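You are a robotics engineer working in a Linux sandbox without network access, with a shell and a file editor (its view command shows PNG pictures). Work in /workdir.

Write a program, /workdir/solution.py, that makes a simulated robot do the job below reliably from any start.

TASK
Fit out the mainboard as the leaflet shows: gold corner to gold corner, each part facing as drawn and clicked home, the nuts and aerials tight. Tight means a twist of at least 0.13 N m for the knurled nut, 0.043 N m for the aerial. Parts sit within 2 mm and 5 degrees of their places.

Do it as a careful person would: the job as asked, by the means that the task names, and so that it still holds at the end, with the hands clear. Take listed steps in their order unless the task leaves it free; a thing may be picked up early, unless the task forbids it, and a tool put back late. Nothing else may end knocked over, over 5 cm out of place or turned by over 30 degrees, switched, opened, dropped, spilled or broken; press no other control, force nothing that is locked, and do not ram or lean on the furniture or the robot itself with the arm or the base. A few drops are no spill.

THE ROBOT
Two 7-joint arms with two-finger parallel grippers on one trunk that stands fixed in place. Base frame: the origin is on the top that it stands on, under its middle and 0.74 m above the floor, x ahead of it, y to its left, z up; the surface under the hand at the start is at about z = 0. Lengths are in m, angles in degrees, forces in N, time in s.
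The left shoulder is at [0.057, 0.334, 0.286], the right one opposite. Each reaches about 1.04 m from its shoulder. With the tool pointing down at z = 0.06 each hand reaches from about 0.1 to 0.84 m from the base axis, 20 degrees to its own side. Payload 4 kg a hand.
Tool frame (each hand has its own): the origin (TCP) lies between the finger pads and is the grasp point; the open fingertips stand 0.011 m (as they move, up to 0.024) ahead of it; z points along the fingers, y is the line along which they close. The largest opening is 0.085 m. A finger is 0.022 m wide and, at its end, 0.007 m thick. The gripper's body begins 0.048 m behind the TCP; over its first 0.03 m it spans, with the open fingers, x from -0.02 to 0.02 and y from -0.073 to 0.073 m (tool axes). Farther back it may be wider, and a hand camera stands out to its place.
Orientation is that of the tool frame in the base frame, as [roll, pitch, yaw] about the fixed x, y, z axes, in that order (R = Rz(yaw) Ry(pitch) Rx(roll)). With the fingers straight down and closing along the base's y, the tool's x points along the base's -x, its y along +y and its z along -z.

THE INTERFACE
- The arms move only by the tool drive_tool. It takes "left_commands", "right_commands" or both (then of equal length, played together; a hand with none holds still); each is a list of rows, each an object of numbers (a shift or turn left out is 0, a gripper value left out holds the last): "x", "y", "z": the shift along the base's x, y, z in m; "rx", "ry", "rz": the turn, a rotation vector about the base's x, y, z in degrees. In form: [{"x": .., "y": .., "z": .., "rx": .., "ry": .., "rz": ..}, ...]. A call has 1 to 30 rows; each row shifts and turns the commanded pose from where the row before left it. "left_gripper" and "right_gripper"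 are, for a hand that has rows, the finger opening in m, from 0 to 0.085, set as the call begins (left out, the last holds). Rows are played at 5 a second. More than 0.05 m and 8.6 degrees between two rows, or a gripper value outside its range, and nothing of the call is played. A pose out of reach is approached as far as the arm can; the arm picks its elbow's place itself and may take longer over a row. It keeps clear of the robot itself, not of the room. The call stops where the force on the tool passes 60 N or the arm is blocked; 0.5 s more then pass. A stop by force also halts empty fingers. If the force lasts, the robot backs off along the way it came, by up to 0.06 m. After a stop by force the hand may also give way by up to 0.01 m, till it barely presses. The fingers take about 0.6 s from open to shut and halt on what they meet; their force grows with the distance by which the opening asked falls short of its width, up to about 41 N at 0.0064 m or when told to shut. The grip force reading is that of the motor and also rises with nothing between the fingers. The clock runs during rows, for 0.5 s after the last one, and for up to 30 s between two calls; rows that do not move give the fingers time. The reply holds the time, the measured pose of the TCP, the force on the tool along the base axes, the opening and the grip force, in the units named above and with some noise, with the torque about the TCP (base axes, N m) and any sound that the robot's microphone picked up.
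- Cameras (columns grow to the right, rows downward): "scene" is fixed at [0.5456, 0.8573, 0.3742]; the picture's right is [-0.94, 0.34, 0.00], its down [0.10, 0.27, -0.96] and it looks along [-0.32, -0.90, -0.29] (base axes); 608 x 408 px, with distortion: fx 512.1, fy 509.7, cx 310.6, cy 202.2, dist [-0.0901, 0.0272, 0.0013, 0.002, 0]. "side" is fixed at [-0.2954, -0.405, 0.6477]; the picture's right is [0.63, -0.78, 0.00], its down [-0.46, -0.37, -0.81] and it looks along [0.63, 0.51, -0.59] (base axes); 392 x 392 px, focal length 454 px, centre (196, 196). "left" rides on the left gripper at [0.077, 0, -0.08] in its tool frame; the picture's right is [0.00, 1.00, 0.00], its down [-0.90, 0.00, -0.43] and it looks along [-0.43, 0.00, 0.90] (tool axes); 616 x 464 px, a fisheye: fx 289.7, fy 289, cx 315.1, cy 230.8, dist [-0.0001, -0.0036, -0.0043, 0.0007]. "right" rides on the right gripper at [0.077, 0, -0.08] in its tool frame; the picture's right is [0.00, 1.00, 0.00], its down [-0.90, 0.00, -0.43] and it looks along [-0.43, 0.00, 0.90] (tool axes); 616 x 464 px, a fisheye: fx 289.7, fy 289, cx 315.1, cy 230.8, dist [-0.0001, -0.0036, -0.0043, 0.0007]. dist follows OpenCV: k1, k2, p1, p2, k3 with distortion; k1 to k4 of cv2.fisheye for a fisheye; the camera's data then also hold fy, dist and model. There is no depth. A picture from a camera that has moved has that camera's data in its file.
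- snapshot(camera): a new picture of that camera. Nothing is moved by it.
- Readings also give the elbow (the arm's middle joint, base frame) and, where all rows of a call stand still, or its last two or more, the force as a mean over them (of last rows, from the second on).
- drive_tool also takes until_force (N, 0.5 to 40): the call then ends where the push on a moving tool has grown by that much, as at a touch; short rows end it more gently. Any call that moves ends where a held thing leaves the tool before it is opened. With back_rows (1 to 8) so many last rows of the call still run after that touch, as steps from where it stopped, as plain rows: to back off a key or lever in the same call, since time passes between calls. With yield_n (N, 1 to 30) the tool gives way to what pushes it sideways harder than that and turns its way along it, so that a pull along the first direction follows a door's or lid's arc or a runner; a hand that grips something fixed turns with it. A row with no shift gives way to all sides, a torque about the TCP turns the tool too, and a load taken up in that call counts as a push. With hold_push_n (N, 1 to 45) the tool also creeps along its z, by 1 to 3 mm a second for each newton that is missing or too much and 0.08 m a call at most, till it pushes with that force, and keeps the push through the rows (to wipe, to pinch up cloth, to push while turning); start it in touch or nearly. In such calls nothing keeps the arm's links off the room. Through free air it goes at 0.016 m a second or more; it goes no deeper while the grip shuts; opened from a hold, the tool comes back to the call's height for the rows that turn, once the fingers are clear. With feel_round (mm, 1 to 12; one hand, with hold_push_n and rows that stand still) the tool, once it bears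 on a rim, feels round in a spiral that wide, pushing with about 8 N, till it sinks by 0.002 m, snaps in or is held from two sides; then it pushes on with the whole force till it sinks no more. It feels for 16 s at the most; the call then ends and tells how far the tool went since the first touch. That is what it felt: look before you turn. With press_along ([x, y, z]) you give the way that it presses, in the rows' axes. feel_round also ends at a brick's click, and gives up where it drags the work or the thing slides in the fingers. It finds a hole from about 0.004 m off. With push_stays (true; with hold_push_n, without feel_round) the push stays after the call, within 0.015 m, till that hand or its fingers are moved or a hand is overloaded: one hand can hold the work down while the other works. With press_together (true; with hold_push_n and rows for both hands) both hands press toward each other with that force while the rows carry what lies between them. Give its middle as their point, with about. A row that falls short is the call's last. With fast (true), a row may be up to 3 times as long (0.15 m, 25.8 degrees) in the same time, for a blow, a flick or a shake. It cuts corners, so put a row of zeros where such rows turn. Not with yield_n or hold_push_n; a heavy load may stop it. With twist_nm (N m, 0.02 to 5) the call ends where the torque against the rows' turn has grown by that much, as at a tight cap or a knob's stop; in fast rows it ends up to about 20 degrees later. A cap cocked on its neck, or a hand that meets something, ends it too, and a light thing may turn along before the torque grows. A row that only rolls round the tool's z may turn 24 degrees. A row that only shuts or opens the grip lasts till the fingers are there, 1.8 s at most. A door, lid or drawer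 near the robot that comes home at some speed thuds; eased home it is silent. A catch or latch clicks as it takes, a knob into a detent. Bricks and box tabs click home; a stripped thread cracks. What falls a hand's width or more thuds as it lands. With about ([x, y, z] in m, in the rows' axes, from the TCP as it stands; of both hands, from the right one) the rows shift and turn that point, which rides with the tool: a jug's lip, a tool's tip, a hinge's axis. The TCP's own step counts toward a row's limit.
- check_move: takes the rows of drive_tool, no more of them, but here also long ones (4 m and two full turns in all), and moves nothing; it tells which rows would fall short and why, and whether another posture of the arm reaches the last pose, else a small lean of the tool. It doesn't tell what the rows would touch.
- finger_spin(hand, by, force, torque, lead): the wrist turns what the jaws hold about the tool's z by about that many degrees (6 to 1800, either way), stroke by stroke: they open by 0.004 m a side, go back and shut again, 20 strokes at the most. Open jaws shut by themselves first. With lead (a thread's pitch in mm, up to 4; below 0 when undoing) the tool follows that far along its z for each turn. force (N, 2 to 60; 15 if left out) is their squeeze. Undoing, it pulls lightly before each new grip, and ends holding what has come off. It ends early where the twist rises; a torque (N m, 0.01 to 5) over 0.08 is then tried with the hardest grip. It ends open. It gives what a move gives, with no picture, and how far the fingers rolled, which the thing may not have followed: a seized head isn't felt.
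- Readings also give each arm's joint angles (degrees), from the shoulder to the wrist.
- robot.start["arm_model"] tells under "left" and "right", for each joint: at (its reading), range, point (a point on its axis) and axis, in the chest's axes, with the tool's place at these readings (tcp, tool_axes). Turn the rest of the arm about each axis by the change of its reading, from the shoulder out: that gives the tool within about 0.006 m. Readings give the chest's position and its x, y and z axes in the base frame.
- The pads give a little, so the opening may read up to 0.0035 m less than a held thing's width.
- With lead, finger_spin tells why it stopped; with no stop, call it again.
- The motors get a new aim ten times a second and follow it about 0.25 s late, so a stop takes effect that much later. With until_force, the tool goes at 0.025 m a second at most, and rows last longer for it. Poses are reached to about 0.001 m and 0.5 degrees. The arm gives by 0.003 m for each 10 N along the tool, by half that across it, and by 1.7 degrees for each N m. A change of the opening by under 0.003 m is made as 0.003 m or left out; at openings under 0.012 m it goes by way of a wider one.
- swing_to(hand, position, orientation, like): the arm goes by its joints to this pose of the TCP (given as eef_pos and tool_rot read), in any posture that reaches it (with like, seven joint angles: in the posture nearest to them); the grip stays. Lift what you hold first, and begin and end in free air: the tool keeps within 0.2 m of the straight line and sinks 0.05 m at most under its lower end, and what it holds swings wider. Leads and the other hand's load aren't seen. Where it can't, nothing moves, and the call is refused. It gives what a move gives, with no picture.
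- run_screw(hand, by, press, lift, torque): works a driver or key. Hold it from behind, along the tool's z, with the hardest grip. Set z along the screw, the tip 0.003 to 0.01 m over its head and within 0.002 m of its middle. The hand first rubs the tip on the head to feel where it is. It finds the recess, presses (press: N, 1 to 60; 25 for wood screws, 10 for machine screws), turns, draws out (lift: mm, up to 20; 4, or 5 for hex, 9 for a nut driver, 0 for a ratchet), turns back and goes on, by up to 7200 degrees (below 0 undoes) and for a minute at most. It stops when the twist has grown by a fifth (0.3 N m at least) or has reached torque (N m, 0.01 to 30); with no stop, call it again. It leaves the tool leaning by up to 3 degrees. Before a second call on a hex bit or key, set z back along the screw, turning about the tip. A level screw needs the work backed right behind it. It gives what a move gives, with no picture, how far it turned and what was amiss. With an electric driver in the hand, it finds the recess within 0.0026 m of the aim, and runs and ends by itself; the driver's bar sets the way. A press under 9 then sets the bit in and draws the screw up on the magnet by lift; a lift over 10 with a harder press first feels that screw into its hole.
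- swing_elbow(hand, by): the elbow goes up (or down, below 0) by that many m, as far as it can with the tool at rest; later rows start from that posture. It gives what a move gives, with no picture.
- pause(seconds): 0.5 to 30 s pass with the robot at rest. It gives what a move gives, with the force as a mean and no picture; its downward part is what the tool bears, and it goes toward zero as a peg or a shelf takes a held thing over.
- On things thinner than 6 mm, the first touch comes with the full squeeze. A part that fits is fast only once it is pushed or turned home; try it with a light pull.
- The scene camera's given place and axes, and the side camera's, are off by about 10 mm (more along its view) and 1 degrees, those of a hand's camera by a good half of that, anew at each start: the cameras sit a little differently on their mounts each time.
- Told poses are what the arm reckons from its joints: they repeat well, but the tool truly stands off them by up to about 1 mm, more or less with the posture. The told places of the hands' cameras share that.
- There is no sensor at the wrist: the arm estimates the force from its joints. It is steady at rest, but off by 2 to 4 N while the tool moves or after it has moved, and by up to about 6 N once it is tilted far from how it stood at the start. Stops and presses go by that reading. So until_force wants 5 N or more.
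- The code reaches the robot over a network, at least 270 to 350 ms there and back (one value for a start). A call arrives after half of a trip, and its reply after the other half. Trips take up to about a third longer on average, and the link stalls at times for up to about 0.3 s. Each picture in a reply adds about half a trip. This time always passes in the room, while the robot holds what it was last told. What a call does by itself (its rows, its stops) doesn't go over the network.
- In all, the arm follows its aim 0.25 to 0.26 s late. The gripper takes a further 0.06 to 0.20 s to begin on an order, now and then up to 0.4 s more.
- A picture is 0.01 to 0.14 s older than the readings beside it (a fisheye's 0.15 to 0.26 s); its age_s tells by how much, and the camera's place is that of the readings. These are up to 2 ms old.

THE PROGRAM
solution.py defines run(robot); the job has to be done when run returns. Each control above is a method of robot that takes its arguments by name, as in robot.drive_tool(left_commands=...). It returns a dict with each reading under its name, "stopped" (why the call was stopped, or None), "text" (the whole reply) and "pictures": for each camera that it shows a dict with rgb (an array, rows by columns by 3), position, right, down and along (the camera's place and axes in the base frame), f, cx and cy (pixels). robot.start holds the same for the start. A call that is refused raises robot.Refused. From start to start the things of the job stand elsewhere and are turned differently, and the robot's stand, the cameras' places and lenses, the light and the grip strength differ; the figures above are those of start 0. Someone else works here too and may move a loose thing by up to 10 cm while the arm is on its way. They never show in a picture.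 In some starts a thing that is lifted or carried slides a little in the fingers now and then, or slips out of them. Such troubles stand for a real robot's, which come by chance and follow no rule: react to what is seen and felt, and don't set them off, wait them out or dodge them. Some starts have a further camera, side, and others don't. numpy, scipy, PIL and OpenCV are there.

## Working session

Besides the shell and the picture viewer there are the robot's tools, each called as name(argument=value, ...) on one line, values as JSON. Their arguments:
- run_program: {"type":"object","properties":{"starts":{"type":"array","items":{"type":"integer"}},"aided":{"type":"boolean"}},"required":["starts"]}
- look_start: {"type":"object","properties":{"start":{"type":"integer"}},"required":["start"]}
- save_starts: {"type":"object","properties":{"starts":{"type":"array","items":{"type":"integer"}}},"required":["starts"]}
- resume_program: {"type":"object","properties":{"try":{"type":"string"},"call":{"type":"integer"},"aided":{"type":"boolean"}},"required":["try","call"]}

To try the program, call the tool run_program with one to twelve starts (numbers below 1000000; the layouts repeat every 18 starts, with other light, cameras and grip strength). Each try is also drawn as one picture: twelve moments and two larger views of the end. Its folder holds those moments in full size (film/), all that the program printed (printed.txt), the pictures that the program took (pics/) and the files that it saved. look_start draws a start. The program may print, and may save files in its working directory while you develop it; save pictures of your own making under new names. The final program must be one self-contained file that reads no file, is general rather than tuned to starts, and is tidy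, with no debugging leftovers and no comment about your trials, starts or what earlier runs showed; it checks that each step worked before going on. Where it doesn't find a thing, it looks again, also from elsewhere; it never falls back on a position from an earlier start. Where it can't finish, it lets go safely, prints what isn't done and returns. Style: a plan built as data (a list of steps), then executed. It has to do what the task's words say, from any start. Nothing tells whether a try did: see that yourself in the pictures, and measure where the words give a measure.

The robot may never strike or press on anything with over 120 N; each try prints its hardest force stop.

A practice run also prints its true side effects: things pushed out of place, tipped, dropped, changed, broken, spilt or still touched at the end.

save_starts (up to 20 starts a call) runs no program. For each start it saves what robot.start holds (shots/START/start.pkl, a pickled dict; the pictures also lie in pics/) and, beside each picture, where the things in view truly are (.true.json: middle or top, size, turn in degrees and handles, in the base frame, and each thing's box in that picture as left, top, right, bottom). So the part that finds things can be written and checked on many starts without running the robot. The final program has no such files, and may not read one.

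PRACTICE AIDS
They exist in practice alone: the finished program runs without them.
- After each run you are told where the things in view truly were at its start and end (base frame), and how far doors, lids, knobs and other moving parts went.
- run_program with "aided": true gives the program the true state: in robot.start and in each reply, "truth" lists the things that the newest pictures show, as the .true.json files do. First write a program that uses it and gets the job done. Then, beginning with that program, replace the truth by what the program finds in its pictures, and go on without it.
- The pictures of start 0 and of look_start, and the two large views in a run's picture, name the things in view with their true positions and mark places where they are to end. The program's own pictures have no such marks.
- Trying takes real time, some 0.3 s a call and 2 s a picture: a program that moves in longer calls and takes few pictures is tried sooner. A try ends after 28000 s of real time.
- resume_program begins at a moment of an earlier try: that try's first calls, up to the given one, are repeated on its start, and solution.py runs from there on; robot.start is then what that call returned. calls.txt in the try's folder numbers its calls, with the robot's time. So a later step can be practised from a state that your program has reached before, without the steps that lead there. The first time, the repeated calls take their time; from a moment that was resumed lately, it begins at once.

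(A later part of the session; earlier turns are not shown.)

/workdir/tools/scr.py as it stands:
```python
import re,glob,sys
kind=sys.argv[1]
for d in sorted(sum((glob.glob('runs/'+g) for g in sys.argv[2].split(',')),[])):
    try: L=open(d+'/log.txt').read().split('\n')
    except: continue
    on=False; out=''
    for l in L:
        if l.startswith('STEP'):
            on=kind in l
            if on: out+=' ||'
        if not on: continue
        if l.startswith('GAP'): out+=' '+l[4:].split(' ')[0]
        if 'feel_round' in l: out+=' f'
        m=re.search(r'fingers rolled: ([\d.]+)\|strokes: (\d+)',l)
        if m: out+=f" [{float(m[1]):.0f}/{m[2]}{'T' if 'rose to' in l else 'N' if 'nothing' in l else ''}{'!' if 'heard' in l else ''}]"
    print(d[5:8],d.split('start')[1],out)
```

```bash
cd /workdir && cat src/45_kinds.py && python3 tools/scr.py 'knurled nut' '04[5-9]_*' | cut -c1-260 | head -80
```

```text
# ---------------------------------------------------------------- how each kind of part is handled

Site = namedtuple("Site", "axis width point")
Rest = namedtuple("Rest", "shape pose holder play")


@dataclass(eq=False)
class Grip:
    """The tool's pose in a part's frame, the width between the pads there, and how much to avoid it."""
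    pose: np.ndarray
    width: float
    cost: float = 0.0


def grip_at(tip, closing, approach, width, cost=0.0):
    """A grip in a part's frame whose fingertips, shut to the width, stand at tip (all in mm)."""
    position = (np.array(tip, float) - np.multiply(approach, finger_reach(width))) * MM
    return Grip(pose_of(position, np.c_[np.cross(closing, approach), closing, approach]), width * MM, cost)


def from_above(axis, width, height, leans=(0,), offsets=(0,), cost=0.0):
    """Grips from a part's top, with which it can be fitted, closing along its x (0) or y (1) axis."""
    closing, sideways, up = np.eye(3)[[axis, 1 - axis, 2]]
    return [grip_at(offset * sideways + (height + 11 * abs(np.sin(lean))) * up, sign * closing,
                    -np.cos(lean) * up - np.sin(lean) * sideways, width, cost + abs(offset) / 12 + 3 * abs(lean))
            for sign in (1, -1) for offset in offsets for lean in np.radians(leans)]


def sites(axis, width, *points):
    """Places between two faces by which a part can be picked up however it lies."""
    return [Site(axis, width, np.array(point, float)) for point in points]


def lying(shape, rotation, floor=0.0, play=(0, 0)):
    """A thing that lies on a floor; play is how far (mm, degrees) it may be off that height and tilted."""
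    return Rest(shape, shift(z=floor - apply(rotation, shape.corners)[:, 2].min()) @ rotation, None, play)


def racked(shape, height, holder):
    """A part that stands upright at a height (mm) with a holder round its foot."""
    return Rest(Shape([*shape.solids, holder], shape.spacing), shift_mm(z=height), Shape([holder], 4), (0, 0))


UPRIGHT, ON_ITS_SIDE = np.eye(4), turn("y", 90)
TUMBLED = (UPRIGHT, turn("x", 180), ON_ITS_SIDE, turn("y", -90), turn("x", 90), turn("x", -90))
ANY_TURN, LEANS = tuple(range(0, 360, 30)), (0, -14, 14, -27, 27)


@dataclass(eq=False)
class Kind:
    """A kind of part. In mm: how high its seat's rim is, how far the jaws shut, and how deep they try in turn.

    It is fitted with one of its grips, and stored in one of its rests, in a rack or beside another kind. It looks the
    same after each of its turns; mark is the normal of a face that has to be seen to tell which way round it is."""
    name: str
    shape: Shape
    grips: list
    sites: list
    rim: float
    rests: list
    turns: tuple = (0,)
    shut: float = 0.0
    depths: tuple = (0.0,)
    beside: str = ""
    on_end: tuple = ()
    rack: Shape = None
    mark: tuple = ()

    def alike(self, pose):
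        """The poses that cannot be told from this one."""
        return [pose @ turn("z", angle) for angle in self.turns]

    def tumbled(self, floor, play):
        """All the ways in which the part may have come to lie on a floor."""
        shapes = [*(self.on_end or [self.shape] * 2), *[self.shape] * (1 if self.turns == ANY_TURN else 4)]
        return [lying(shape, rotation, floor, play) for shape, rotation in zip(shapes, TUMBLED)]

    def levelled(self, pose, most=4.5):
        """A pose without its tilt, if that is slight (degrees); a round part that lies gets its y axis level."""
        if self.turns == ANY_TURN and abs(pose[2, 2]) < 0.9:
            pose = pose @ turn("z", (np.degrees(np.arctan2(pose[2, 1], pose[2, 0])) + 90) % 180 - 90)
        axis, middle = pose[:3, np.abs(pose[2, :3]).argmax()], apply(pose, self.shape.middle)
        tilt = np.cross(axis * np.sign(axis[2]), [0, 0, 1])
        angle = np.arcsin(np.linalg.norm(tilt))
        if angle > np.radians(most):
            return pose
        return shift(*middle) @ twist_pose(np.r_[0, 0, 0, angle * unit(tilt)]) @ shift(*-middle) @ pose


KINDS = {kind.name: kind for kind in (
    Kind("processor", PROCESSOR, rim=2.5, shut=32, depths=(1.3, 0.6, -0.1, -0.8), mark=(0, 0, 1),
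         grips=from_above(1, 35, 3.1) + from_above(0, 35, 3.1, cost=1.5),
         sites=sites(0, 40, (0, 0, 1)) + sites(1, 40, (0, 0, 1)),
         rests=[racked(PROCESSOR, 18, box(span(0, 36), span(0, 36), (-12, 0), "black"))]),
    Kind("heat sink", HEAT_SINK, rim=11, turns=(0, 180),
         grips=from_above(0, 54, 13, LEANS) + from_above(1, 54, 13, LEANS),
         sites=sites(0, 54, (0, 0, 16)) + sites(1, 54, (0, 0, 19)),
         rests=[lying(HEAT_SINK, UPRIGHT)]),
    Kind("knurled nut", NUT, rim=9, turns=ANY_TURN, on_end=NUT_ON_END,
         grips=from_above(1, 20, 17.5),
         sites=sites(1, 13, (0, 0, 3)) + sites(1, 20, (0, 0, 23)) + sites(2, 28, (0, 0, 14)),
         rests=[lying(NUT, ON_ITS_SIDE)]),
    Kind("fan", FAN, rim=6, turns=(0, 90, 180, 270),
         grips=from_above(0, 50, 3, LEANS[:3]),
         sites=sites(0, 50, (0, 0, 7)) + sites(2, 14, (17, 0, 7), (-17, 0, 7), (0, 17, 7), (0, -17, 7)),
         rests=[lying(FAN, UPRIGHT)]),
    Kind("memory module", MEMORY, rim=5,
         grips=from_above(0, 7.2, 17, (*LEANS, -38, 38), (0, -12, 12)),
         sites=(sites(0, 7.2, *[(0, y, 20) for y in (-53, -35, 35, 53)])
                + sites(2, 34, *[(0, y, 17) for y in range(-51, 52, 17)])),
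         rests=[racked(MEMORY, 6, box(span(0, 14), span(0, 138), (0, 12), "grey"))]),
    Kind("power module", POWER_MODULE, rim=10,
         grips=from_above(0, 10, 19, LEANS, (0, -12, 12)),
         sites=sites(1, 51, (0, 0, 8), (0, 0, 14)) + sites(2, 38, (0, -15, 19), (0, 0, 19), (0, 15, 19)),
         rests=[lying(POWER_MODULE, inv(ON_ITS_SIDE)),
                racked(POWER_MODULE, 6, box(span(0, 17), span(0, 58), (0, 8), "grey"))]),
    Kind("graphics card", CARD, rim=7, rack=CARD_RACK,
         grips=from_above(1, 14.5, 42, LEANS),
         sites=(sites(1, 14.5, (-32, 0, 37), (32, 0, 37)) + sites(2, 64, *[(x, 3, 32) for x in (-36, -16, 4, 24)])
                + sites(2, 55, (48, 3, 36.5))),
         rests=[racked(CARD, 6, box((-55, 45), (0, 13), (0, 9.5), "any", sharp=False))]),
    Kind("boot stick", STICK, rim=6, beside="memory module",
         grips=from_above(0, 17, 25, LEANS[:3]) + from_above(1, 8, 25, LEANS[:3], cost=0.3),
         sites=sites(0, 17, (0, 0, 11), (0, 0, 30)) + sites(1, 8, (0, 0, 11), (0, 0, 30)) + sites(2, 42, (0, 0, 21)),
         rests=[racked(STICK, 6, box(span(0, 24), span(0, 15), (0, 15), "grey"))]),
    Kind("drive", DRIVE, rim=16, beside="memory module", rack=DRIVE_RACK, mark=(-1, 0, 0),
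         grips=from_above(0, 7, 72, LEANS),
         sites=(sites(1, 70, *[(0, 0, z) for z in (22, 42, 62, 82)])
                + sites(0, 7, (0, -20, 42), (0, 20, 42), (0, 0, 15))),
         rests=[racked(DRIVE, 6, box(span(0, 14), span(0, 77), (0, 17), "grey"))]),
    Kind("aerial", AERIAL, rim=8, turns=ANY_TURN,
         grips=from_above(1, 12, 46),
         sites=sites(1, 12, (0, 0, 24), (0, 0, 10), (0, 0, 40), (0, 0, 58)) + sites(2, 70, (0, 0, 35)),
         rests=[lying(AERIAL, UPRIGHT, 6 * MM)]),
)}
045 200  || 4.6 [820/6] 3.0 [890/6] 1.4 [490/6T] 0.3 [22/2T] 0.2 || 4.4 [940/6] 1.7 [900/6] -0.6 [322/4T] -1.7 [16/2T] -1.6
045 201  || 3.8 [970/6] 1.5 [900/6] -0.4 [296/4T] -1.1 [2/2T] -1.0 || 4.1 [980/6] 2.7 [890/6] 0.3 [296/4T] -0.8 [2/2T] -1.0
045 202  || 4.4 [970/6] 2.4 [900/6] 1.1 [296/4T] 0.1 [2/2T] 0.2 || 4.1 [980/6] 3.6 [900/6] 3.4 [296/4T] 3.5 [2/2T] 3.5
045 203  || 4.0 [980/6] 2.5 [900/6] 0.8 [296/4T] -0.0 [2/2T] -0.0 || 4.2 [960/6] 2.9 [890/6] 1.4 [322/4T] 0.9 [2/2T] 0.9
045 204  || 3.8 [810/6] 2.5 [900/6] 1.1 [451/5T] 0.2 [1/2T] 0.1 || 3.4 [940/6] 1.5 [900/6] -1.2 [322/4T] -1.0 [2/2T] -1.0
045 205  || 5.1 [880/6] 3.2 [900/6] 1.9 [399/5T] 1.2 [191/4T] 1.5 || 4.5 [970/6] 2.4 [890/6] 1.2 [322/4T] -0.0 [1/2T] -0.1
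046 206  || 4.7 [960/6] 2.4 [900/6] 1.7 [321/4T] 0.3 [1/2T] 0.1 || 6.2 [900/6] 5.2 [900/6] 3.5 [553/6T] 1.6 [1/2T] 1.5
046 207  || 4.5 [850/6] 2.9 [900/6] 1.0 [425/5T] 0.1 [16/2T] 0.0 || 4.1 [850/6] 2.8 [900/6] 0.2 [425/5T] -0.4 [18/2T] -0.5
046 208  || 5.0 [990/6] 3.2 [900/6] 0.8 [284/4T] 0.2 [2/2T] 0.0 || 4.0 [970/6] 1.9 [890/6] 0.1 [322/4T] -0.3 [2/2T] -0.5
046 209  || 3.8 [940/6] 1.7 [900/6] -0.6 [343/4T] -1.3 [1/2T] -1.3 || 4.1 [1010/6] 2.8 [900/6] 0.7 [270/4T] -0.0 [0/2T] -0.1
046 210  || 3.8 [1020/6] 1.6 [900/6] 0.5 [244/4T] 1.0 [9/2T] 1.0 || 5.0 [1030/6] 3.9 [910/6] 3.1 [244/4T] 3.4 [1/2T] 3.4
046 211  || 4.1 [970/6] 2.5 [900/6] 0.7 [296/4T] 0.3 [2/2T] 0.3 || 8.6 f 4.9 [940/6] 2.8 [900/6] 1.9 [332/4T] 1.8 [1/2T] 1.7
047 212  || 3.6 [910/6] 2.4 [900/6] 0.9 [373/5T] 0.7 [1/2T] 0.7 || 3.0 [850/6] 2.6 [900/6] 3.3 [425/5T] 2.8 [2/2T] 2.8
047 213  || 6.1 [900/6] 3.1 [900/6] 0.6 [543/6T] -1.0 [2/2T] -1.1 || 5.1 [960/6] 3.4 [900/6] 0.6 [296/4T] 0.6 [1/2T] 0.6
047 214  || 4.1 [820/6] 2.8 [890/6] 2.3 [476/5T] 2.3 [2/2T] 2.2 || 8.0 3.7 [940/6] 2.3 [900/6] 1.4 [322/4T] 1.2 [1/2T] 1.1
047 215  || 3.5 [1010/6] 3.4 [900/6] 3.0 [270/4T] 2.6 [2/2T] 2.5 || 3.5 [980/6] 1.7 [900/6] 0.4 [296/4T] -0.4 [2/2T] -0.5
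047 216  || 4.3 [1010/6] 2.5 [890/6] 0.6 [270/4T] -1.0 [2/2T] -1.0 || 3.7 [860/6] 1.2 [900/6] -1.8 [425/5T] -1.8 [0/2T] -1.9
047 217  || 4.6 [900/6] 2.7 [900/6] 1.9 [373/5T] 1.0 [2/2T] 0.8 || 3.9 [980/6] 3.5 [890/6] 1.5 [296/4T] 1.1 [2/2T] 1.0
049 224  || 4.6 [960/6] 3.0 [900/6] 1.4 [321/4T] 0.8 [271/5T] 2.0 || 4.0 [940/6] 2.1 [900/6] 0.1 [333/4T] -0.8 [2/2T] -0.8
049 225  || 4.2 [850/6] 1.7 [900/6] 0.7 [439/6T] -0.5 [2/2T] -0.7 || 3.6 [940/6] 2.1 [900/6] 1.0 [333/5T] 0.2 [2/2T] 0.2
049 226  || 10.0 5.2 [990/6] 2.0 [900/6] -1.4 [286/4T] -2.4 [21/2T] -2.5 || 4.4 [970/6] 1.3 [890/6] -2.3 [296/4T] -4.9 [1/2T] -5.4
049 227  || 7.9 f 3.3 [940/6] 1.5 [900/6] 0.0 [343/4T] -1.0 [0/2T] -1.0 || 10.1 f 4.8 [880/6] 3.1 [900/6] 2.0 [399/5T] 1.6 [1/2T] 1.5
049 228  || 3.7 [900/6] 2.2 [900/6] 1.9 [373/5T] 2.0 [2/2T] 1.9 || 4.6 [1000/6] 2.2 [900/6] 0.5 [271/4T] -0.3 [153/4T] -1.1
049 234  || 6.0 [1010/6] 5.4 [900/6] 4.1 [554/6T] 3.5 [0/2T] 3.3 || 3.6 [860/6] 2.4 [900/6] 0.6 [399/5T] 0.2 [2/2T] 0.1
```

```bash
cd /workdir && python3 tools/scr.py 'aerial' '04[5-9]_*' | cut -c1-300 | head -80; cat src/40_things.py
```

```text
045 200  || 1.6 [910/6] 0.9 [136/3T] 0.5 [2/2T] 0.5 || 1.5 [820/6] -1.4 [245/4T] -2.2 [2/2T] -2.4
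045 201  || 0.5 [990/7] -0.7 [71/3T] -1.3 [1/2T] -1.4 || 6.5 0.7 [890/6] -0.5 [144/3T] -1.5 [2/2T] -1.8
045 202  || 1.9 [1000/6] 0.2 [71/3T] -0.9 [2/2T] -1.0 || 6.2 7.1 f 1.4 [1010/7] 1.6 [42/2T] 1.1 [2/2T] 0.9
045 203  || 1.7 [1020/6] 1.2 [42/2T] 1.3 [2/2T] 1.1 || -0.2 [990/6] -1.4 [72/3T] -1.8 [2/2T] -2.1
045 204  || 1.6 [990/6] 0.2 [72/3T] -0.2 [2/2T] -0.3 || 1.5 [820/6] 0.7 [235/4T] -0.1 [2/2T] -0.3
045 205  || 2.4 [990/6] 0.2 [71/3T] 0.2 [2/2T] 0.0 || 2.9 [960/6] 0.3 [96/3T] 0.1 [2/2T] -0.1
046 206  || 1.1 [900/6] -0.5 [145/3T] -0.8 [2/2T] -0.9 || 2.1 [1000/7] 1.1 [72/3T] 0.8 [2/2T] 0.6
046 207  || 6.2 f 0.3 [990/6] -1.7 [71/3T] -2.7 [2/2T] -2.7 || 0.9 [990/6] -1.4 [71/3T] -1.0 [2/2T] -1.2
046 208  || 1.4 [890/6] -0.5 [143/3T] -0.7 [2/2T] -0.9 || 1.6 [820/6] 0.3 [245/4T] -0.7 [2/2T] -1.0
046 209  || 1.3 [990/6] 0.0 [72/3T] 0.2 [2/2T] 0.1 || 1.1 [990/6] -1.0 [72/3T] -1.5 [1/2T] -1.6
046 210  || 6.5 6.4 f 0.4 [990/7] -0.8 [74/3T] -0.8 [2/2T] -0.9 || 0.9 [1010/6] -0.8 [42/2T] -0.6 [2/2T] -0.7
046 211  || 0.9 [820/6] -1.5 [245/4T] -2.6 [2/2T] -2.8 -1.7 [2/2T] -1.9 [3/2T] -2.1 -1.7 [1/2T] -1.7 [2/2T] -1.8 || 1.6 [830/6] 0.3 [245/4T] -0.1 [2/2T] -0.2
047 212  || 1.7 [990/7] -0.9 [72/3T] -1.3 [1/2T] -1.6 || 1.6 [830/6] -0.4 [219/4T] -1.0 [1/2T] -1.1
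047 213  || 3.1 [850/6] 1.2 [219/4T] 0.0 [1/2T] -0.2 || 2.2 [1030/6] -0.2 [32/2T] -0.4 [2/2T] -0.6
047 214  || 1.7 [990/6] -0.3 [71/3T] -0.6 [1/2T] -0.7 || 1.4 [820/6] 0.0 [245/4T] -1.0 [1/2T] -1.2
047 215  || 1.8 [1020/6] 0.2 [42/2T] 0.2 [2/2T] -0.0 || 6.4 7.3 f 1.2 [840/6] 1.7 [219/4T] 2.3 [2/2T] 2.3
047 216  || 1.1 [830/6] -1.7 [219/4T] -2.2 [2/2T] -2.3 || 1.9 [860/6] -0.3 [193/4T] -1.3 [2/2T] -1.5
047 217  || 2.0 [850/6] 0.8 [219/4T] 0.5 [2/2T] 0.4 || 1.9 [980/6] 0.1 [71/3T] 0.0 [2/2T] 0.0
049 224  || 1.8 [900/6] -0.6 [144/3T] -1.3 [1/2T] -1.5 || 2.2 [820/6] 1.2 [245/4T] 0.8 [2/2T] 0.6
049 225  || 0.1 [870/6] -0.8 [194/4T] -0.8 [1/2T] -0.8 || 6.1 0.4 [960/6] -0.0 [95/3T] -0.7 [2/2T] -0.6
049 226  || 6.8 6.8 f 1.0 [890/6] -1.8 [181/4T] -2.5 [2/2T] -2.6 || 1.3 [810/6] -2.8 [245/4T] -4.0 [2/2T] -4.2
049 227  || 5.5 [41/1N!] 10.9 1.4 [890/6] -0.3 [32/2T] -0.3 [2/2T] -0.1 || 1.8 [1030/6] -0.4 [32/2T] -0.2 [2/2T] -0.3
049 228  || 1.5 [870/6] -0.5 [194/4T] -0.8 [2/2T] -1.1 || 1.4 [890/6] 0.9 [144/3T] 0.7 [1/2T] 0.5
049 234  || 2.4 [830/6] 1.5 [219/4T] 1.0 [2/2T] 0.8 || 5.7 [290/2N] 4.3 2.5 [860/6] 1.1 [194/4T] 0.7 [2/2T] 0.7


# ---------------------------------------------------------------- the things of the job (mm)
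# The board's origin is under the middle of its stand. A part's origin is under its middle, and its
# axes are the board's once it is fitted.

BOARD = Shape([
    box(span(0, 270), span(0, 190), (0, 6.5), "grey"),
    box((-125, 78), span(0, 170), (16, 17.6), "green"),
    *walls(span(-62, 48.7), span(16, 48.7), (17.6, 24.5), 3.8, "white"),
    box(span(-62, 42), span(16, 42), (17.6, 21.8), "white", sharp=False),
    box(span(-62, 35.3), span(16, 35.3), (21.8, 22), "gold"),
    *[rod((-62, y), 3, (17.6, 42), "metal", sharp=False) for y in (-42, 74)],
    *[box(span(x, 8.3), (-56.5, 80.3), (17.6, 25), "black") for x in (0, 25)],
    *[box(span(x, 7.4), (80.3, 84.7), (17.6, 29.6), "white") for x in (0, 25)],
    *walls(span(63, 16.7), span(35, 57.8), (17.6, 30), 2.8, "white"),
    box(span(63, 12), span(35, 53), (17.6, 20), "white", sharp=False),
    box(span(63, 20), span(-32.5, 25), (17.6, 22.6), "metal"),
    box(span(-60.4, 92), span(-73, 9.8), (17.6, 27), "blue"),
    box(span(-114, 22), span(22.2, 104), (17.6, 33.6), "metal"),
    *[rod((-114, y), 3, (33.6, 42), "gold") for y in (-12, 62)],
    box(span(110, 30), span(-55, 30), (6.5, 19.6), "grey"),
    box(span(110, 15), span(-55, 9.3), (19.6, 27.7), "metal"),
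    box(span(110, 13), span(40, 77), (6.5, 26), "black"),
], 5)

PROCESSOR = Shape([
    box(span(0, 40), span(0, 40), (0, 1.6), "green"),
    box(span(0, 35), span(0, 35), (1.6, 6), "white"),
    prism([(-17, -17), (-6, -17), (-17, -6)], (6, 6.1), "gold", sharp=False),
], 2.5)

HEAT_SINK = Shape([
    box(span(0, 35), span(0, 35), (0, 3), "orange"),
    box(span(0, 18), span(0, 134), (3, 5), "metal"),
    box(span(0, 54), span(0, 54), (5, 32), "metal"),
    *[box(span(x, 3), span(y, 3), (32, 38), "metal", sharp=False) for x in (-20, 20) for y in (-20, 20)],
], 4)

NUT = Shape([
    rod((0, 0), 6.5, (0, 17), "metal"),
    rod((0, 0), 10, (17, 28), "metal"),
    *[rod((0, 0), radius, span(z, 0.1), "shiny", sharp=False)
      for radius, z in ((6.5, -0.05), (10, 16.95), (10, 28.05))],
], 2.5)

# A nut that stands on either end mirrors the floor in its sides; this much of it still shows.
NUT_ON_END = [Shape([rod((0, 0), 0.5, (0, 27.5), "shiny", sharp=False), rod((0, 0), 10, (27.5, 28), "metal")], 2),
              Shape([rod((0, 0), 6.5, (0, 17), "metal"), rod((0, 0), 10, (17, 17.5), "metal"),
                     rod((0, 0), 0.5, (17.5, 28), "shiny", sharp=False)], 2)]

FAN = Shape([
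    box(span(0, 50), span(0, 50), (0, 14), "black"),
    rod((0, 0), 8, (14, 14.6), "amber"),
    rod((0, 0), 8, (-0.1, 0), "dark", sharp=False),
], 3.5)

MEMORY = Shape([
    box(span(0, 1.6), span(0, 128), (0, 6), "gold"),
    box(span(0, 7.2), (-65.5, 50.5), (6, 34), "red"),
    box(span(0, 7.2), (50.5, 65.5), (6, 34), "white"),
], 3.5)

POWER_MODULE = Shape([
    box(span(0, 10), span(0, 51), (0, 12), "white"),
    box(span(0, 10), span(0, 49.6), (12, 38), "gold"),
    *[box(span(0, 10.2), span(y, 10), (20, 30.5), "grey") for y in (-15, 0, 15)],
], 3)

CARD = Shape([
    box(span(-7, 84), span(6.45, 1.6), (0, 9), "gold"),
    box((-67, 68), span(6.45, 1.6), (9, 64), "blue"),
    box(span(0, 105), (-7.25, 5.65), (13, 61), "blue"),
    box((-68, -67), (-7.25, 8.5), (9, 68), "any"),
    rod((37, 14.5), 19.5, (-7.5, -7.25), "dull", axis=1),
    rod((37, -14.5), 19.5, (7.25, 7.4), "navy", axis=1, sharp=False),
], 4.5)

STICK = Shape([box(span(0, 9), span(0, 4), (0, 7), "any"), box(span(0, 15.8), span(0, 6.8), (7, 42), "orange")], 2.5)

DRIVE = Shape([
    box(span(0, 7), span(0, 70), (0, 100), "mirror"),
    box(span(0, 7), span(0, 70), (100, 100.1), "metal", sharp=False),
    box((-3.6, -3.5), span(0, 58), (30, 91.5), "teal"),
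], 4.5)

AERIAL = Shape([rod((0, 0), 6, (0, 10), "gold"), rod((0, 0), 6, (10, 70), "black")], 3.5)

# The two wooden racks, each in the frame of a part that stands in it.
CARD_RACK = Shape([box((-92, 127), (-19, 30), (-6, 0), "wood")], 5)
DRIVE_RACK = Shape([box((-20, 104), (-55, 194), (-6, 0), "wood"), box(span(84, 17), span(150, 58), (0, 8), "grey")], 5)
```

```bash
cd /workdir && cat src/70_bench.py
```

```text
# ---------------------------------------------------------------- what is known of the work place

TRUNK = Body(Shape([rod((0, 0), 55, (0, 75), "black"), box((-115, 80), span(0, 60), (75, 100), "black"),
                    rod((-15, 0), 32, (100, 260), "black")], 8), np.eye(4))
TABLE_MIDDLE, TABLE_RADIUS = np.array([0.3, 0.05]), 0.55
OUTLOOKS = ((0.43, 0.36, 180), (0.26, 0.25, 155), (0.45, 0.08, 120), (0.24, 0.50, 190))
CELL, CORNER, CELLS = 0.008, np.array([-0.2, -0.8]), (130, 200)
SPOTS = np.indices(CELLS).reshape(2, -1).T * CELL + CORNER
ROOM, HEADROOM, LOOSE_HEIGHT = 8 * MM, 20 * MM, 20 * MM
WORTH_A_LOOK, PLAUSIBLE, CONVINCING = 0.27, 0.36, 0.48
STILL_THERE = 0.33


@dataclass(eq=False)
class Part:
    """One part of the job: lying about (pose), fitted (seat, in the board's frame), in a hand, or lost near a point.

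    It is doubtful while the face with its mark has not been seen."""
    kind: Kind
    pose: np.ndarray = None
    seat: np.ndarray = None
    holder: Body = None
    lost_near: np.ndarray = None
    was: Body = None
    doubtful: bool = False

    @property
    def body(self):
        return Body(self.kind.shape, self.pose)

    @property
    def racked(self):
        return bool(self.holder) and self.pose[2, 2] > 0.9 and apart(self.pose, self.holder.pose)[0] < 0.012

    def lose(self, point):
        self.was = self.was if self.pose is None else self.body
        self.pose, self.seat, self.lost_near = None, None, point


def cell_of(points):
    cells = np.clip(np.rint((points[..., :2] - CORNER) / CELL).astype(int), 0, np.subtract(CELLS, 1))
    return cells[..., 0], cells[..., 1]


def skimming(relief, poses, cloud):
    """The poses, each at the height at which a cloud of points in its frame just passes over a relief."""
    points, poses = apply_each(poses, cloud), poses.copy()
    poses[:, 2, 3] += (relief[cell_of(points)] - points[..., 2]).max(1) + HEADROOM
    return poses


def footprint(bodies):
    """The cells of the table that the bodies stand over, with a margin."""
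    cells = np.zeros(CELLS, np.uint8)
    for shape, pose in bodies:
        cells[cell_of(apply(pose, shape.cloud))] = 1
    return cv2.dilate(cells, np.ones((5, 5), np.uint8)) > 0


def clearance(hand, body):
    """How near a body comes to a gripper, if nearer than ROOM; below zero where they overlap."""
    points = apply(inv(hand.pose) @ body.pose, body.shape.cloud)
    near = (np.abs(points - hand.shape.middle) < hand.shape.size / 2 + ROOM).all(1)
    return hand.shape.depths(points[near]).min(initial=ROOM) if near.any() else ROOM


def tightness(gap):
    return np.inf if gap < -2 * MM else 1.5 * (1 - min(gap, ROOM) / ROOM) ** 2 + 3 * max(0.0, 1 - gap / MM)


def hides_mark(kind, sighting, views):
    """Whether a sighting out of its rack leaves in doubt which way round a part is."""
    if not kind.mark or sighting.rest.holder:
        return False
    pose = sighting.fit.pose
    sights = unit([view.camera[:3, 3] - apply(pose, kind.shape.middle) for view in views])
    return (sights @ pose[:3, :3] @ kind.mark).max() < 0.25


class Bench:
    """The board, the parts and whatever else stands on the table, as the hands' cameras have shown them."""

    def __init__(self, rig, parts):
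        self.rig, self.parts = rig, parts
        self.board, self.racks = None, []
        self.overview, self.recent = [], []
        self.heights = np.zeros(CELLS)

    def bodies(self, but=None):
        """The board, then the robot's trunk, the holders and the parts."""
        parts = [part for part in self.parts if part is not but]
        return [Body(BOARD, self.board), TRUNK, *(part.holder for part in parts if part.holder),
                *(Body(part.kind.shape, self.board @ part.seat) for part in parts if part.seat is not None),
                *(part.body for part in parts if part.pose is not None)]

    def around(self, part):
        """All bodies but the part's own."""
        return self.bodies(but=part) + [part.holder] * bool(part.holder)

    def chart(self):
        """Map how high unknown things may reach: up to where some picture shows the bare wood behind."""
        levels = np.array([0.003, 0.012, 0.025, 0.04, 0.06, 0.09, 0.13, 0.18, 0.27])
        free = np.zeros((len(levels), len(SPOTS)), bool)
        for view in self.overview:
            bare = cv2.erode((view.clear & (view.maps([WOOD])[0] > 90)).astype(np.uint8), np.ones((3, 3), np.uint8)) > 0
            free |= [bare[view.index(view.pixels(np.c_[SPOTS, np.full(len(SPOTS), level)]))] for level in levels]
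        free[-1] = True
        self.heights = np.where(footprint(self.bodies()), 0, (levels - levels[0])[free.argmax(0)].reshape(CELLS))

    def crowding(self, hand, bodies):
        """A cost for a gripper's nearness to the table, to the bodies and to what the map leaves in doubt."""
        points = apply(hand.pose, hand.shape.cloud[::7])
        cost = 12 * np.clip((self.heights[cell_of(points)] - points[:, 2]) / 0.01 + 0.3, 0, 1).mean()
        cost += tightness(2 * apply(hand.pose, hand.shape.corners)[:, 2].min())
        for body in (*bodies, *self.racks):
            if np.linalg.norm((middle_of(body) - hand.pose[:3, 3])[:2]) < body.shape.radius + 0.16 and cost < np.inf:
                cost += tightness(clearance(hand, body))
        return cost

    def relief(self, part, *hands):
        """How high all but a part reaches in each cell: low things may lie anywhere, tall ones not at a hand."""
        heights = np.where(footprint(hands), LOOSE_HEIGHT, np.maximum(self.heights, LOOSE_HEIGHT))
        for shape, pose in self.around(part):
            points = apply(pose, shape.cloud)
            np.maximum.at(heights, cell_of(points), points[:, 2])
        return cv2.dilate(heights, np.ones((3, 3), np.uint8))

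    def free_spots(self, radius):
        """Places with this much bare table around them, and how much room there is."""
        taken = footprint(self.bodies() + self.racks) | (self.heights > 0.01)
        room = cv2.distanceTransform((~taken).astype(np.uint8), cv2.DIST_L2, 5).ravel() * CELL
        coarse = (np.indices(CELLS).reshape(2, -1) % 4 == 0).all(0)
        return SPOTS[coarse & (room > radius)], room[coarse & (room > radius)]

    # ---- taking views

    def look_from(self, hand, poses):
        views = []
        for pose in poses:
            if self.rig.get_ready(hand, [pose], 0.085):
                self.rig.travel(hand, pose)
                views.append(self.rig.look(hand))
        return views

    def look_round(self, hand, height):
        """Views of this hand's half of the table."""
        side = self.rig.chains[hand].side
        self.rig.clear_way(hand)
        poses = [shift(x, side * y, height) @ turn("z", side * yaw) @ DOWN for x, y, yaw in OUTLOOKS]
        return self.look_from(hand, poses)

    def circle_board(self, hand):
        """Views of the board from all sides, with the hand at different slants."""
        chain, middle, poses = self.rig.chains[hand], apply(self.board, BOARD.middle), []
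        heading = np.degrees(np.arctan2(*(chain.points[1] - middle)[1::-1]))
        for yaw, pitch, roll in ((-80, 0, 0), (-25, -20, 0), (25, 0, 20), (80, 0, 0)):
            slant = turn("z", heading + yaw) @ DOWN @ turn("y", pitch) @ turn("x", roll * chain.side)
            poses.append(shift(*middle - apply(slant @ NOMINAL_MOUNT, 0.27 * unit([0, -0.2, 1]))) @ slant)
        return self.look_from(hand, poses)

    def look_again(self, part, earlier_views):
        """Take views anew, with all marked as stale that cannot be the part."""
        views = []
        for earlier in earlier_views:
            self.rig.clear_way(earlier.eye.hand)
            for view in self.look_from(earlier.eye.hand, [earlier.tool]):
                view.compare(earlier, [part.was] * bool(part.was))
                trace("again", view.number, earlier.number)
                views.append(view)
        return views

    def look_at(self, point, count, rise=0.095, side=(0, 0, 0)):
        """Views of a point from different sides, the given one first, with the hand at least rise over it."""
        poses = np.array([shift(*point[:2], point[2] + rise + more) @ turn("z", yaw) @ DOWN @ shift(x=aside)
                          for yaw in range(0, 360, 30) for more in (0, 0.04, 0.09) for aside in (0.015, 0.06)])
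        bodies = self.bodies()
        costs = np.array([4 * self.crowding(gripper(raised(pose, -0.015), 0.085), bodies) for pose in poses])
        costs += 15 * np.linalg.norm(poses[:, :3, 3] - point, axis=1) - 80 * (poses @ NOMINAL_MOUNT)[:, :3, 3] @ side
        costs, views = np.array([costs + self.rig.chains[hand].postures(poses)[1] for hand in HANDS]), []
        for _ in range(count + 8):
            idle = [[0.4 * (hand != self.rig.busy)] for hand in HANDS]
            arm, best = np.unravel_index((costs + idle).argmin(), costs.shape)
            if len(views) == count or costs[arm, best] == np.inf:
                break
            costs[arm, best] = np.inf
            self.rig.clear_way(HANDS[arm])
            for view in self.look_from(HANDS[arm], [poses[best]]):
                views.append(view)
                costs += 3 * np.clip(0.3 + poses[:, :3, 0] @ view.tool[:3, 0], 0, None)
        if not views:
            raise Trouble("no hand can look there")
        return views

    # ---- the board

    def find_board(self, views, centre, radius):
        sightings = search([lying(BOARD, UPRIGHT, play=(5, 1))], views, centre, radius)
        if not sightings:
            raise Trouble("the board is not in sight")
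        self.board = sightings[0].fit.pose

    def survey(self, height):
        """Look the table over with both hands, find the board and calibrate the cameras on it."""
        overview = []
        for hand in HANDS:
            views = self.look_round(hand, height)
            self.find_board(views, TABLE_MIDDLE, 0.45)
            views += self.circle_board(hand)
            fit = calibrate(self.rig.eyes[hand], views, self.board)
            if fit.score < 0.4:
                raise Trouble("the board is not in sight")
            self.board = fit.pose
            overview += views
        self.overview, self.recent = overview, []
        self.chart()

    def follow_board(self, views, held=()):
        """Correct the board's pose by new views; False if it is no longer there."""
        fit = refine(Body(BOARD, self.board), views, (2, 2, 1, 0.15, 0.15, 0.6), [*self.bodies()[1:], *held], (6, 4, 2))
        trace("board", f"v{views[0].number} s{fit.score:.2f}", pose_twist(inv(self.board) @ fit.pose) * np.repeat([1000, 57.3], 3))
        if fit.score > STILL_THERE:
            self.board = fit.pose
        return fit.score > STILL_THERE

    def check_board(self):
        views = self.look_at(apply(self.board, BOARD.middle), 2, 0.2)
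        if not self.follow_board(views):
            self.find_board(views, self.board[:3, 3], 0.15)
            self.follow_board(views)

    # ---- the parts

    def sightings(self, part, rests, views, centre, radius):
        board, *others = self.bodies(but=part)
        if part.lost_near is None:
            return search(rests, views, centre, radius, [board, *others])
        holders = [part.holder] * bool(part.holder)
        ground = Ground([board, *others, *self.racks], holders)
        return search(rests, views, centre, radius, others + holders, [board], ground)

    def pick_out(self, part, rests, views, centre, radius):
        """Search views for a part, look at the likeliest sightings from close by, and take the best if it is good."""
        guesses, looks = self.sightings(part, rests, views, centre, radius), []
        doubt = 0.025 if part.lost_near is None else max(0.025, 0.7 * part.kind.shape.radius)

        def where(sighting):
            return apply(sighting.fit.pose, part.kind.shape.middle)

        def odds(guess):
            return guess.rank - 0.5 * max(0.0, np.linalg.norm(where(guess) - self.board[:3, 3]) - 0.33)

        for guess in sorted(guesses, key=odds, reverse=True):
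            point, best = where(guess), max((sighting.rank for sighting, _ in looks), default=0)
            if best > CONVINCING or len(looks) == 4 or guess.rank < max(WORTH_A_LOOK, 0.8 * best):
                break
            if all(np.linalg.norm(where(sighting) - point) > 0.02 for sighting, _ in looks):
                close = self.look_at(point, 2) + [view for view in best_views(views, point, 4) if view.stale.any()]
                sightings = self.sightings(part, rests, close, point, doubt)
                trace("find", part.kind, guess, sightings, close)
                looks += [(sighting, close) for sighting in sightings[:1]]
        looks = [look for look in looks if look[0].rank > PLAUSIBLE]
        if not looks:
            return False
        sighting, close = max(looks, key=lambda look: look[0].rank)
        if hides_mark(part.kind, sighting, close) and sighting.fit.pose[2, :3] @ part.kind.mark > -0.3:
            point = where(sighting)
            close = self.look_at(point, 1, side=sighting.fit.pose[:3, :3] @ part.kind.mark) + close
            sighting = (self.sightings(part, rests, close, point, 0.025) or [sighting])[0]
        self.adopt(part, sighting, close)
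        return True

    def adopt(self, part, sighting, views):
        shape, pose = part.kind.shape, sighting.fit.pose
        if sighting.rest.holder:
            part.holder = Body(sighting.rest.holder, part.kind.levelled(pose))
            if part.kind.rack and all(rack.shape is not part.kind.rack for rack in self.racks):
                self.racks.append(Body(part.kind.rack, part.holder.pose))
        settled, tilted = (refine(Body(shape, pose), views, slack, self.around(part), reaches=(4, 3, 2))
                           for slack in ((1, 1, 0.5, 0.5, 0.5, 1), (2, 2, 3, 6, 6, 3)))
        is_tilted = tilted.score > 1.03 * settled.score and apart(tilted.pose, settled.pose)[1] > 6
        part.pose, part.lost_near = part.kind.levelled((tilted if is_tilted else settled).pose), None
        part.doubtful = hides_mark(part.kind, sighting, views)
        self.heights[footprint([part.body, *[part.holder] * bool(part.holder)])] = 0
        self.recent = views + self.recent[:6]

    def find(self, part):
        """Find a part in the overview, first next to the kind that it is stored beside."""
        kind = part.kind
        beside = [other.holder for other in self.parts if other.kind.name == kind.beside and other.holder]
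        places = [(middle_of(holder), 0.16) for holder in beside[:1]] + [(TABLE_MIDDLE, TABLE_RADIUS)]
        return any(self.pick_out(part, kind.rests, self.overview + self.recent, *place) for place in places)

    def find_again(self, part):
        """Find a lost part however it lies: by changes near where it was lost, then anywhere, then from new sides."""
        kind, point = part.kind, part.lost_near
        on_things = [rest for floor in (0.008, 0.019, 0.032, 0.06) for rest in kind.tumbled(floor, (6, 14))]
        anyhow = kind.tumbled(0, (2, 3)) + on_things
        if point is not None:
            point = np.r_[point[:2], 0.02]
            nearest = best_views(self.overview, point, 4)
            views = self.look_again(part, nearest)
            if self.pick_out(part, anyhow, views, point, 0.15):
                return True
            views += self.look_again(part, [view for view in self.overview if view not in nearest])
            if self.pick_out(part, anyhow, views, TABLE_MIDDLE, TABLE_RADIUS):
                return True
            if self.pick_out(part, anyhow, self.look_at(point, 3, 0.19), point, 0.15):
                return True
        self.recent = [view for hand in HANDS for view in self.look_round(hand, CHANCE.uniform(0.21, 0.3))]
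        return self.pick_out(part, kind.rests + kind.tumbled(0, (2, 3)), self.recent, TABLE_MIDDLE, TABLE_RADIUS)

    def follow_part(self, part, view):
        """Correct a lying part's pose by one more view; False if it is no longer there."""
        fit = refine(part.body, [view], (2, 2, 0.6, 0.4, 0.4, 2), self.around(part), reaches=(6, 4, 2))
        trace("fit", "hover", part.kind, fit, view)
        if fit.score > STILL_THERE:
            part.pose = part.kind.levelled(fit.pose)
        return fit.score > STILL_THERE

    def shows_seated(self, part, views, score):
        """Whether the views show a part on its seat, with a fit that scores this well."""
        body = Body(part.kind.shape, self.board @ part.seat)
        fit = refine(body, views, (0.7, 0.7, 3, 2, 2, 1), self.around(part), (5, 3))
        trace("fit", f"home {pose_twist(inv(body.pose) @ fit.pose) * np.repeat([1000, 57.3], 3)}", part.kind, fit, views[0])
        distance = np.linalg.norm(middle_of(Body(body.shape, fit.pose)) - middle_of(body)) / MM
        in_place = distance < np.clip(part.kind.rim / 2, 2.5, 3.5) and apart(body.pose, fit.pose)[1] < 5
        return in_place and fit.score > score
```

```bash
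cd /workdir && for k in 'power module' 'memory module' 'graphics card' 'drive' 'boot stick'; do echo "== $k"; python3 tools/scr.py "$k" '04[5-9]_*' | cut -c5-200 | tr '\n' ';' | cut -c1-1800; echo; done
```

```text
== power module
200  || 4.9 -1.6;201  || 6.4 -0.4;202  || 8.4 11.8 10.4 10.8 f 1.4;203  || 5.9 -0.7;204  || 5.6 -1.1;205  || 6.3 0.2;206  || 5.0 -1.9;207  || 5.2 -1.7;208  || 5.7 -1.5;209  || 5.1 -2.1;210  || 5.4 -0.9;211  || 4.9 -2.0;212  || 5.7 -0.3;213  || 5.5 -1.7;214  || 4.9 -1.5;215  || 3.3 -2.3;216  || 6.2 -1.3;217  || 4.4 -2.2;224  || 5.7 -1.4;225  || 6.5 -0.3;226  || 4.8 -2.1;227  || 6.6 -0.5;228  || 5.7 -1.7;234  || 2.9 -5.6 f -4.6 -5.1 -6.1 f -5.8 -5.7 -5.7 f -4.4 4.7 -2.0;

== memory module
200  || 0.7 -4.7 || -0.7 -7.2;201  || 0.7 -7.0 || 0.2 -6.8;202  || 1.3 -5.5 || -0.2 -6.5;203  || 1.4 -0.2 || 0.1 -1.4;204  || 0.7 -0.8 || 1.1 -1.8;205  || 1.2 -4.3 || 0.1 -4.2;206  || 0.9 -2.1 || 0.1 -3.6;207  || 1.5 -2.7 || -0.4 -3.6;208  || 1.5 -9.3 || 0.0 -5.5;209  || 3.2 f -0.6 || 1.6 -1.4;210  || 2.2 -0.2 || 0.4 -1.1;211  || 3.8 1.3 0.3 || 0.3 -0.8;212  || 2.2 -0.4 || 0.2 -0.9;213  || 4.5 2.0 2.2 -2.9 || f 0.5 -0.2 -6.0;214  || 0.4 -4.5 || -0.1 -3.9;215  || 0.8 -0.5 || 0.4 -1.4;216  || 3.8 f 0.5 -0.6 || 0.5 -1.0;217  || 2.1 -6.4 || -0.2 -5.4;224  || 0.5 -4.1 || -1.4 -6.4;225  || 1.8 -1.7 || -0.0 -3.8;226  || 1.3 0.2 || -0.4 -1.8;227  || 1.1 -0.2 || -0.4 -4.4;228  || 1.0 -2.8 || -0.1 -4.4;234  || -4.6 -6.0 || -3.0 -4.5;

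== graphics card
200  || 6.2 6.9 f -0.4;201  || 0.2 -0.8;202  || 0.2 -1.1;203  || 0.6 -0.6;204  || 1.2 -0.5;205  || 6.2 f 0.5;206  || 1.3 -0.8;207  || -0.0 -1.3;208  || -0.5 -1.8;209  || -0.1 -1.9;210  || 4.1 -2.0;211  || 5.6 f -0.9;212  || -0.1 -1.6;213  || 2.0 0.4;214  || 0.9 -1.1;215  || 1.3 -0.7;216  || 0.1;217  || -0.0 -1.8;224  || 0.8 -1.5;225  || 6.0 f -0.3;226  || 0.6 -1.2;227  || 1.0 -0.8;228  || 3.4 -2.5;234  || -0.2 -2.2;

== drive
200  || 0.4 -6.7;201  || 14.9 14.9 f -1.0 -4.7 f -5.2 -0.2 -3.8;202  || 0.4 -7.1;203  || 14.8 f -1.1;204  || 14.5 f -1.1;205  || 2.1 -2.6;206  || 13.8 14.6 f -2.0;207  || 1.6 -1.1;208  || 0.5 -8.8;209  || 0.8 -0.5;210  || 0.4 -1.1;211  || 0.5 -0.6;212  || 0.1 -0.9;213  || -0.5 -5.2;214  || -0.0 -2.0;215  || 0.0 -1.2;216  || 0.8 -0.7;217  || -0.1 -7.0;224  || -0.6 -8.8;225  || 2.2 -2.3;226  || 15.0 f -0.7 -1.7;227  || 0.5 -0.5;228  || 18.2 f 11.9 14.2 f 10.8 15.1 f 9.2 f 8.8 f 7.1 1.8 0.4;234  || 0.3 -0.8;

== boot stick
200  || -0.3 -1.6;201  || -0.4 -1.6;202  || -0.7 -2.2;203  || 0.7 -0.5;204  || -0.1 -1.5;205  || 4.3 5.6 f 0.6;206  || -0.2 -1.4;207  || -0.5 -1.9;208  || -0.2 -1.5;209  || 2.4 -1.3;210  || 0.4 -0.7;211  || -0.5 -2.0;212  || -0.4 -1.3;213  || -0.1 -1.7;214  || 2.3 -2.2;215  || 4.8 f -1.6 -1.6 f -7.9 4.6 f -1.9 -2.0 f -2.2 4.4 f -1.8 -1.9 f -8.2 f -0.9 0.3 -0.6;216  || 2.5 -1.4;217  || 0.2 -1.1;224  || -0.3 -1.8;225  || 0.1 -1.0;226  || 2.9 -1.3;227  || 4.1 f -1.1;228  || 3.8 0.0;234  || 1.2 -3.1;
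```

```bash
cd /workdir && cat src/60_rig.py && cat tools/scr.py
```

```text
# ---------------------------------------------------------------- moving the arms

SAFE_HEIGHT, SWING_HEIGHT = 0.21, 0.33
STILL = {"x": 0.0}
MISHAPS = ("left the tool", "was blocked", "passed its limit")
PARKED = {"left": shift(0.30, 0.56, 0.36) @ turn("z", 220) @ DOWN,
          "right": shift(0.30, -0.56, 0.36) @ turn("z", 140) @ DOWN}


def line(start, end, winding=0, step=0.045, angle=8.0):
    """Poses that lead from start to end; winding adds whole turns (degrees) about the upright."""
    quaternion = Rotation.from_matrix(end[:3, :3] @ start[:3, :3].T).as_quat()
    spin = (np.degrees(2 * np.arctan2(quaternion[2], quaternion[3])) + 180) % 360 - 180 + winding
    lean = pose_twist(inv(start) @ turn("z", -spin) @ end) * [0, 0, 0, 1, 1, 1]
    way = end[:3, 3] - start[:3, 3]
    count = int(np.ceil(max(np.linalg.norm(way) / step, (abs(spin) + np.degrees(np.linalg.norm(lean))) / angle, 0.01)))
    return [pose_of(start[:3, 3] + part * way, (turn("z", part * spin) @ start @ twist_pose(part * lean))[:3, :3])
            for part in np.arange(1, count + 1) / count]


def rows_through(poses):
    steps = [np.r_[b[:3, 3] - a[:3, 3], np.degrees(pose_twist(b @ inv(a))[3:])] for a, b in zip(poses, poses[1:])]
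    return [dict(zip(("x", "y", "z", "rx", "ry", "rz"), step.tolist())) for step in steps]


def at_least(pose, height):
    return raised(pose, max(0.0, height - pose[2, 3]))


def over_the_top(start, end, winding, **pace):
    up, over = at_least(start, SAFE_HEIGHT), at_least(end, SAFE_HEIGHT)
    return line(start, up, **pace) + line(up, over, winding, **pace) + line(over, end, **pace)


class Rig:
    """The robot: its latest readings, its moves and the cameras on its hands."""

    def __init__(self, robot):
        self.robot = robot
        self.reading = robot.start
        self.chains = {hand: Chain(robot.start, hand) for hand in HANDS}
        self.eyes = {hand: Eye(hand, robot.start["pictures"][hand]) for hand in HANDS}
        self.busy = None

    def pose(self, hand):
        return tool_pose(self.reading, hand)

    def width(self, hand):
        return self.reading[hand + "_gripper_width"]

    def joints(self, hand):
        return np.radians(self.reading[hand + "_joint angles"])

    def call(self, control, **arguments):
        try:
            self.reading = getattr(self.robot, control)(**arguments)
        except self.robot.Refused as refusal:
            raise Trouble(f"{control} was refused: {refusal}") from refusal
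        if any(words in (self.reading["stopped"] or "") for words in MISHAPS):
            raise Trouble(self.reading["stopped"].partition(";")[0])
        return self.reading

    def drive(self, hand, rows, **options):
        for first in range(0, len(rows), 30):
            if self.call("drive_tool", **{hand + "_commands": rows[first:first + 30]}, **options)["stopped"]:
                break
        return self.reading

    def grip(self, hand, opening):
        return self.drive(hand, [STILL], **{hand + "_gripper": float(np.clip(opening, 0, 0.085))})

    def move(self, hand, target, step=0.03, **options):
        start = self.pose(hand)
        return self.drive(hand, rows_through([start, *line(start, target, step=step)]) + [STILL], **options)

    def settle(self, hand, target):
        """Take out what the joints' friction leaves of a move."""
        for _ in range(4):
            self.expect(hand, target, 50, 15)
            distance, angle = apart(self.pose(hand), target)
            if distance < 0.4 * MM and angle < 0.4:
                break
            self.move(hand, target)

    def expect(self, hand, target, mm=5, degrees=3):
        distance, angle = apart(self.pose(hand), target)
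        if distance > mm * MM or angle > degrees:
            raise Trouble(f"the {hand} hand is {distance / MM:.0f} mm and {angle:.0f} degrees from where it should be")

    def route(self, hand, start, joints, end):
        """Which way round to turn on the way to a pose, and the posture that this ends in."""
        chain, options = self.chains[hand], []
        for winding in (0, 360, -360):
            poses = over_the_top(start, end, winding, step=0.2, angle=35)
            if len(poses) < 18:
                posture = chain.follow(joints, poses)
                options.append((min(chain.strain(posture[None])[0], 50) + 0.02 * len(poses), winding, posture))
        return min(options, key=lambda option: option[0])[1:]

    def can_visit(self, hand, stations):
        """Whether the arm can go to these poses one after the other without meeting the robot or a stop."""
        poses, joints = [self.pose(hand)], self.joints(hand)
        for station in stations:
            winding, joints = self.route(hand, poses[-1], joints, station)
            poses += over_the_top(poses[-1], station, winding, step=0.6, angle=80)
        return self.can_follow(hand, poses[1:])

    def can_follow(self, hand, poses):
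        poses = [self.pose(hand), *poses[::-1][::1 + len(poses) // 30][::-1]]
        try:
            return "fall short" not in self.robot.check_move(**{hand + "_commands": rows_through(poses)})["text"]
        except self.robot.Refused:
            return False

    def swing_over(self, hand, target):
        """Take the hand over a pose by the arm's joints, into the posture that suits that pose best."""
        posture = self.chains[hand].postures(target)[0][0]
        height = SWING_HEIGHT if np.abs(posture - self.joints(hand))[:6].max() > 0.7 else SAFE_HEIGHT
        if self.pose(hand)[2, 3] < height - 0.01:
            self.move(hand, at_least(self.pose(hand), height), step=0.045)
        over = at_least(target, height)
        self.call("swing_to", hand=hand, position=over[:3, 3].tolist(), like=np.degrees(posture).tolist(),
                  orientation=Rotation.from_matrix(over[:3, :3]).as_euler("xyz", degrees=True).tolist())

    def get_ready(self, hand, stations, opening=None):
        """Swing over the first of the poses, set the fingers, and tell whether the arm can then visit them all."""
        try:
            self.swing_over(hand, stations[0])
            if opening is not None and abs(self.width(hand) - opening) > 2 * MM:
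                self.grip(hand, opening)
        except Trouble:
            return False
        return self.can_visit(hand, stations)

    def follow(self, hand, poses):
        self.drive(hand, rows_through([self.pose(hand), *poses]))
        self.expect(hand, poses[-1])

    def travel(self, hand, target):
        """Up, across and down to a pose in free air."""
        winding, _ = self.route(hand, self.pose(hand), self.joints(hand), target)
        self.follow(hand, over_the_top(self.pose(hand), target, winding))

    def park(self, hand):
        if apart(self.pose(hand), PARKED[hand])[0] > 0.01:
            self.swing_over(hand, PARKED[hand])

    def clear_way(self, hand):
        """Take the other arm out of this one's way."""
        self.park(OTHER[hand])
        self.busy = hand

    def look(self, hand):
        self.call("pause", seconds=0.5)
        picture = self.robot.snapshot(camera=hand)["pictures"][hand]
        return View(self.eyes[hand], picture, self.pose(hand)[:3, 3], self.width(hand))
import re,glob,sys
kind=sys.argv[1]
for d in sorted(sum((glob.glob('runs/'+g) for g in sys.argv[2].split(',')),[])):
    try: L=open(d+'/log.txt').read().split('\n')
    except: continue
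    on=False; out=''
    for l in L:
        if l.startswith('STEP'):
            on=kind in l
            if on: out+=' ||'
        if not on: continue
        if l.startswith('GAP'): out+=' '+l[4:].split(' ')[0]
        if 'feel_round' in l: out+=' f'
        m=re.search(r'fingers rolled: ([\d.]+)\|strokes: (\d+)',l)
        if m: out+=f" [{float(m[1]):.0f}/{m[2]}{'T' if 'rose to' in l else 'N' if 'nothing' in l else ''}{'!' if 'heard' in l else ''}]"
    print(d[5:8],d.split('start')[1],out)
```

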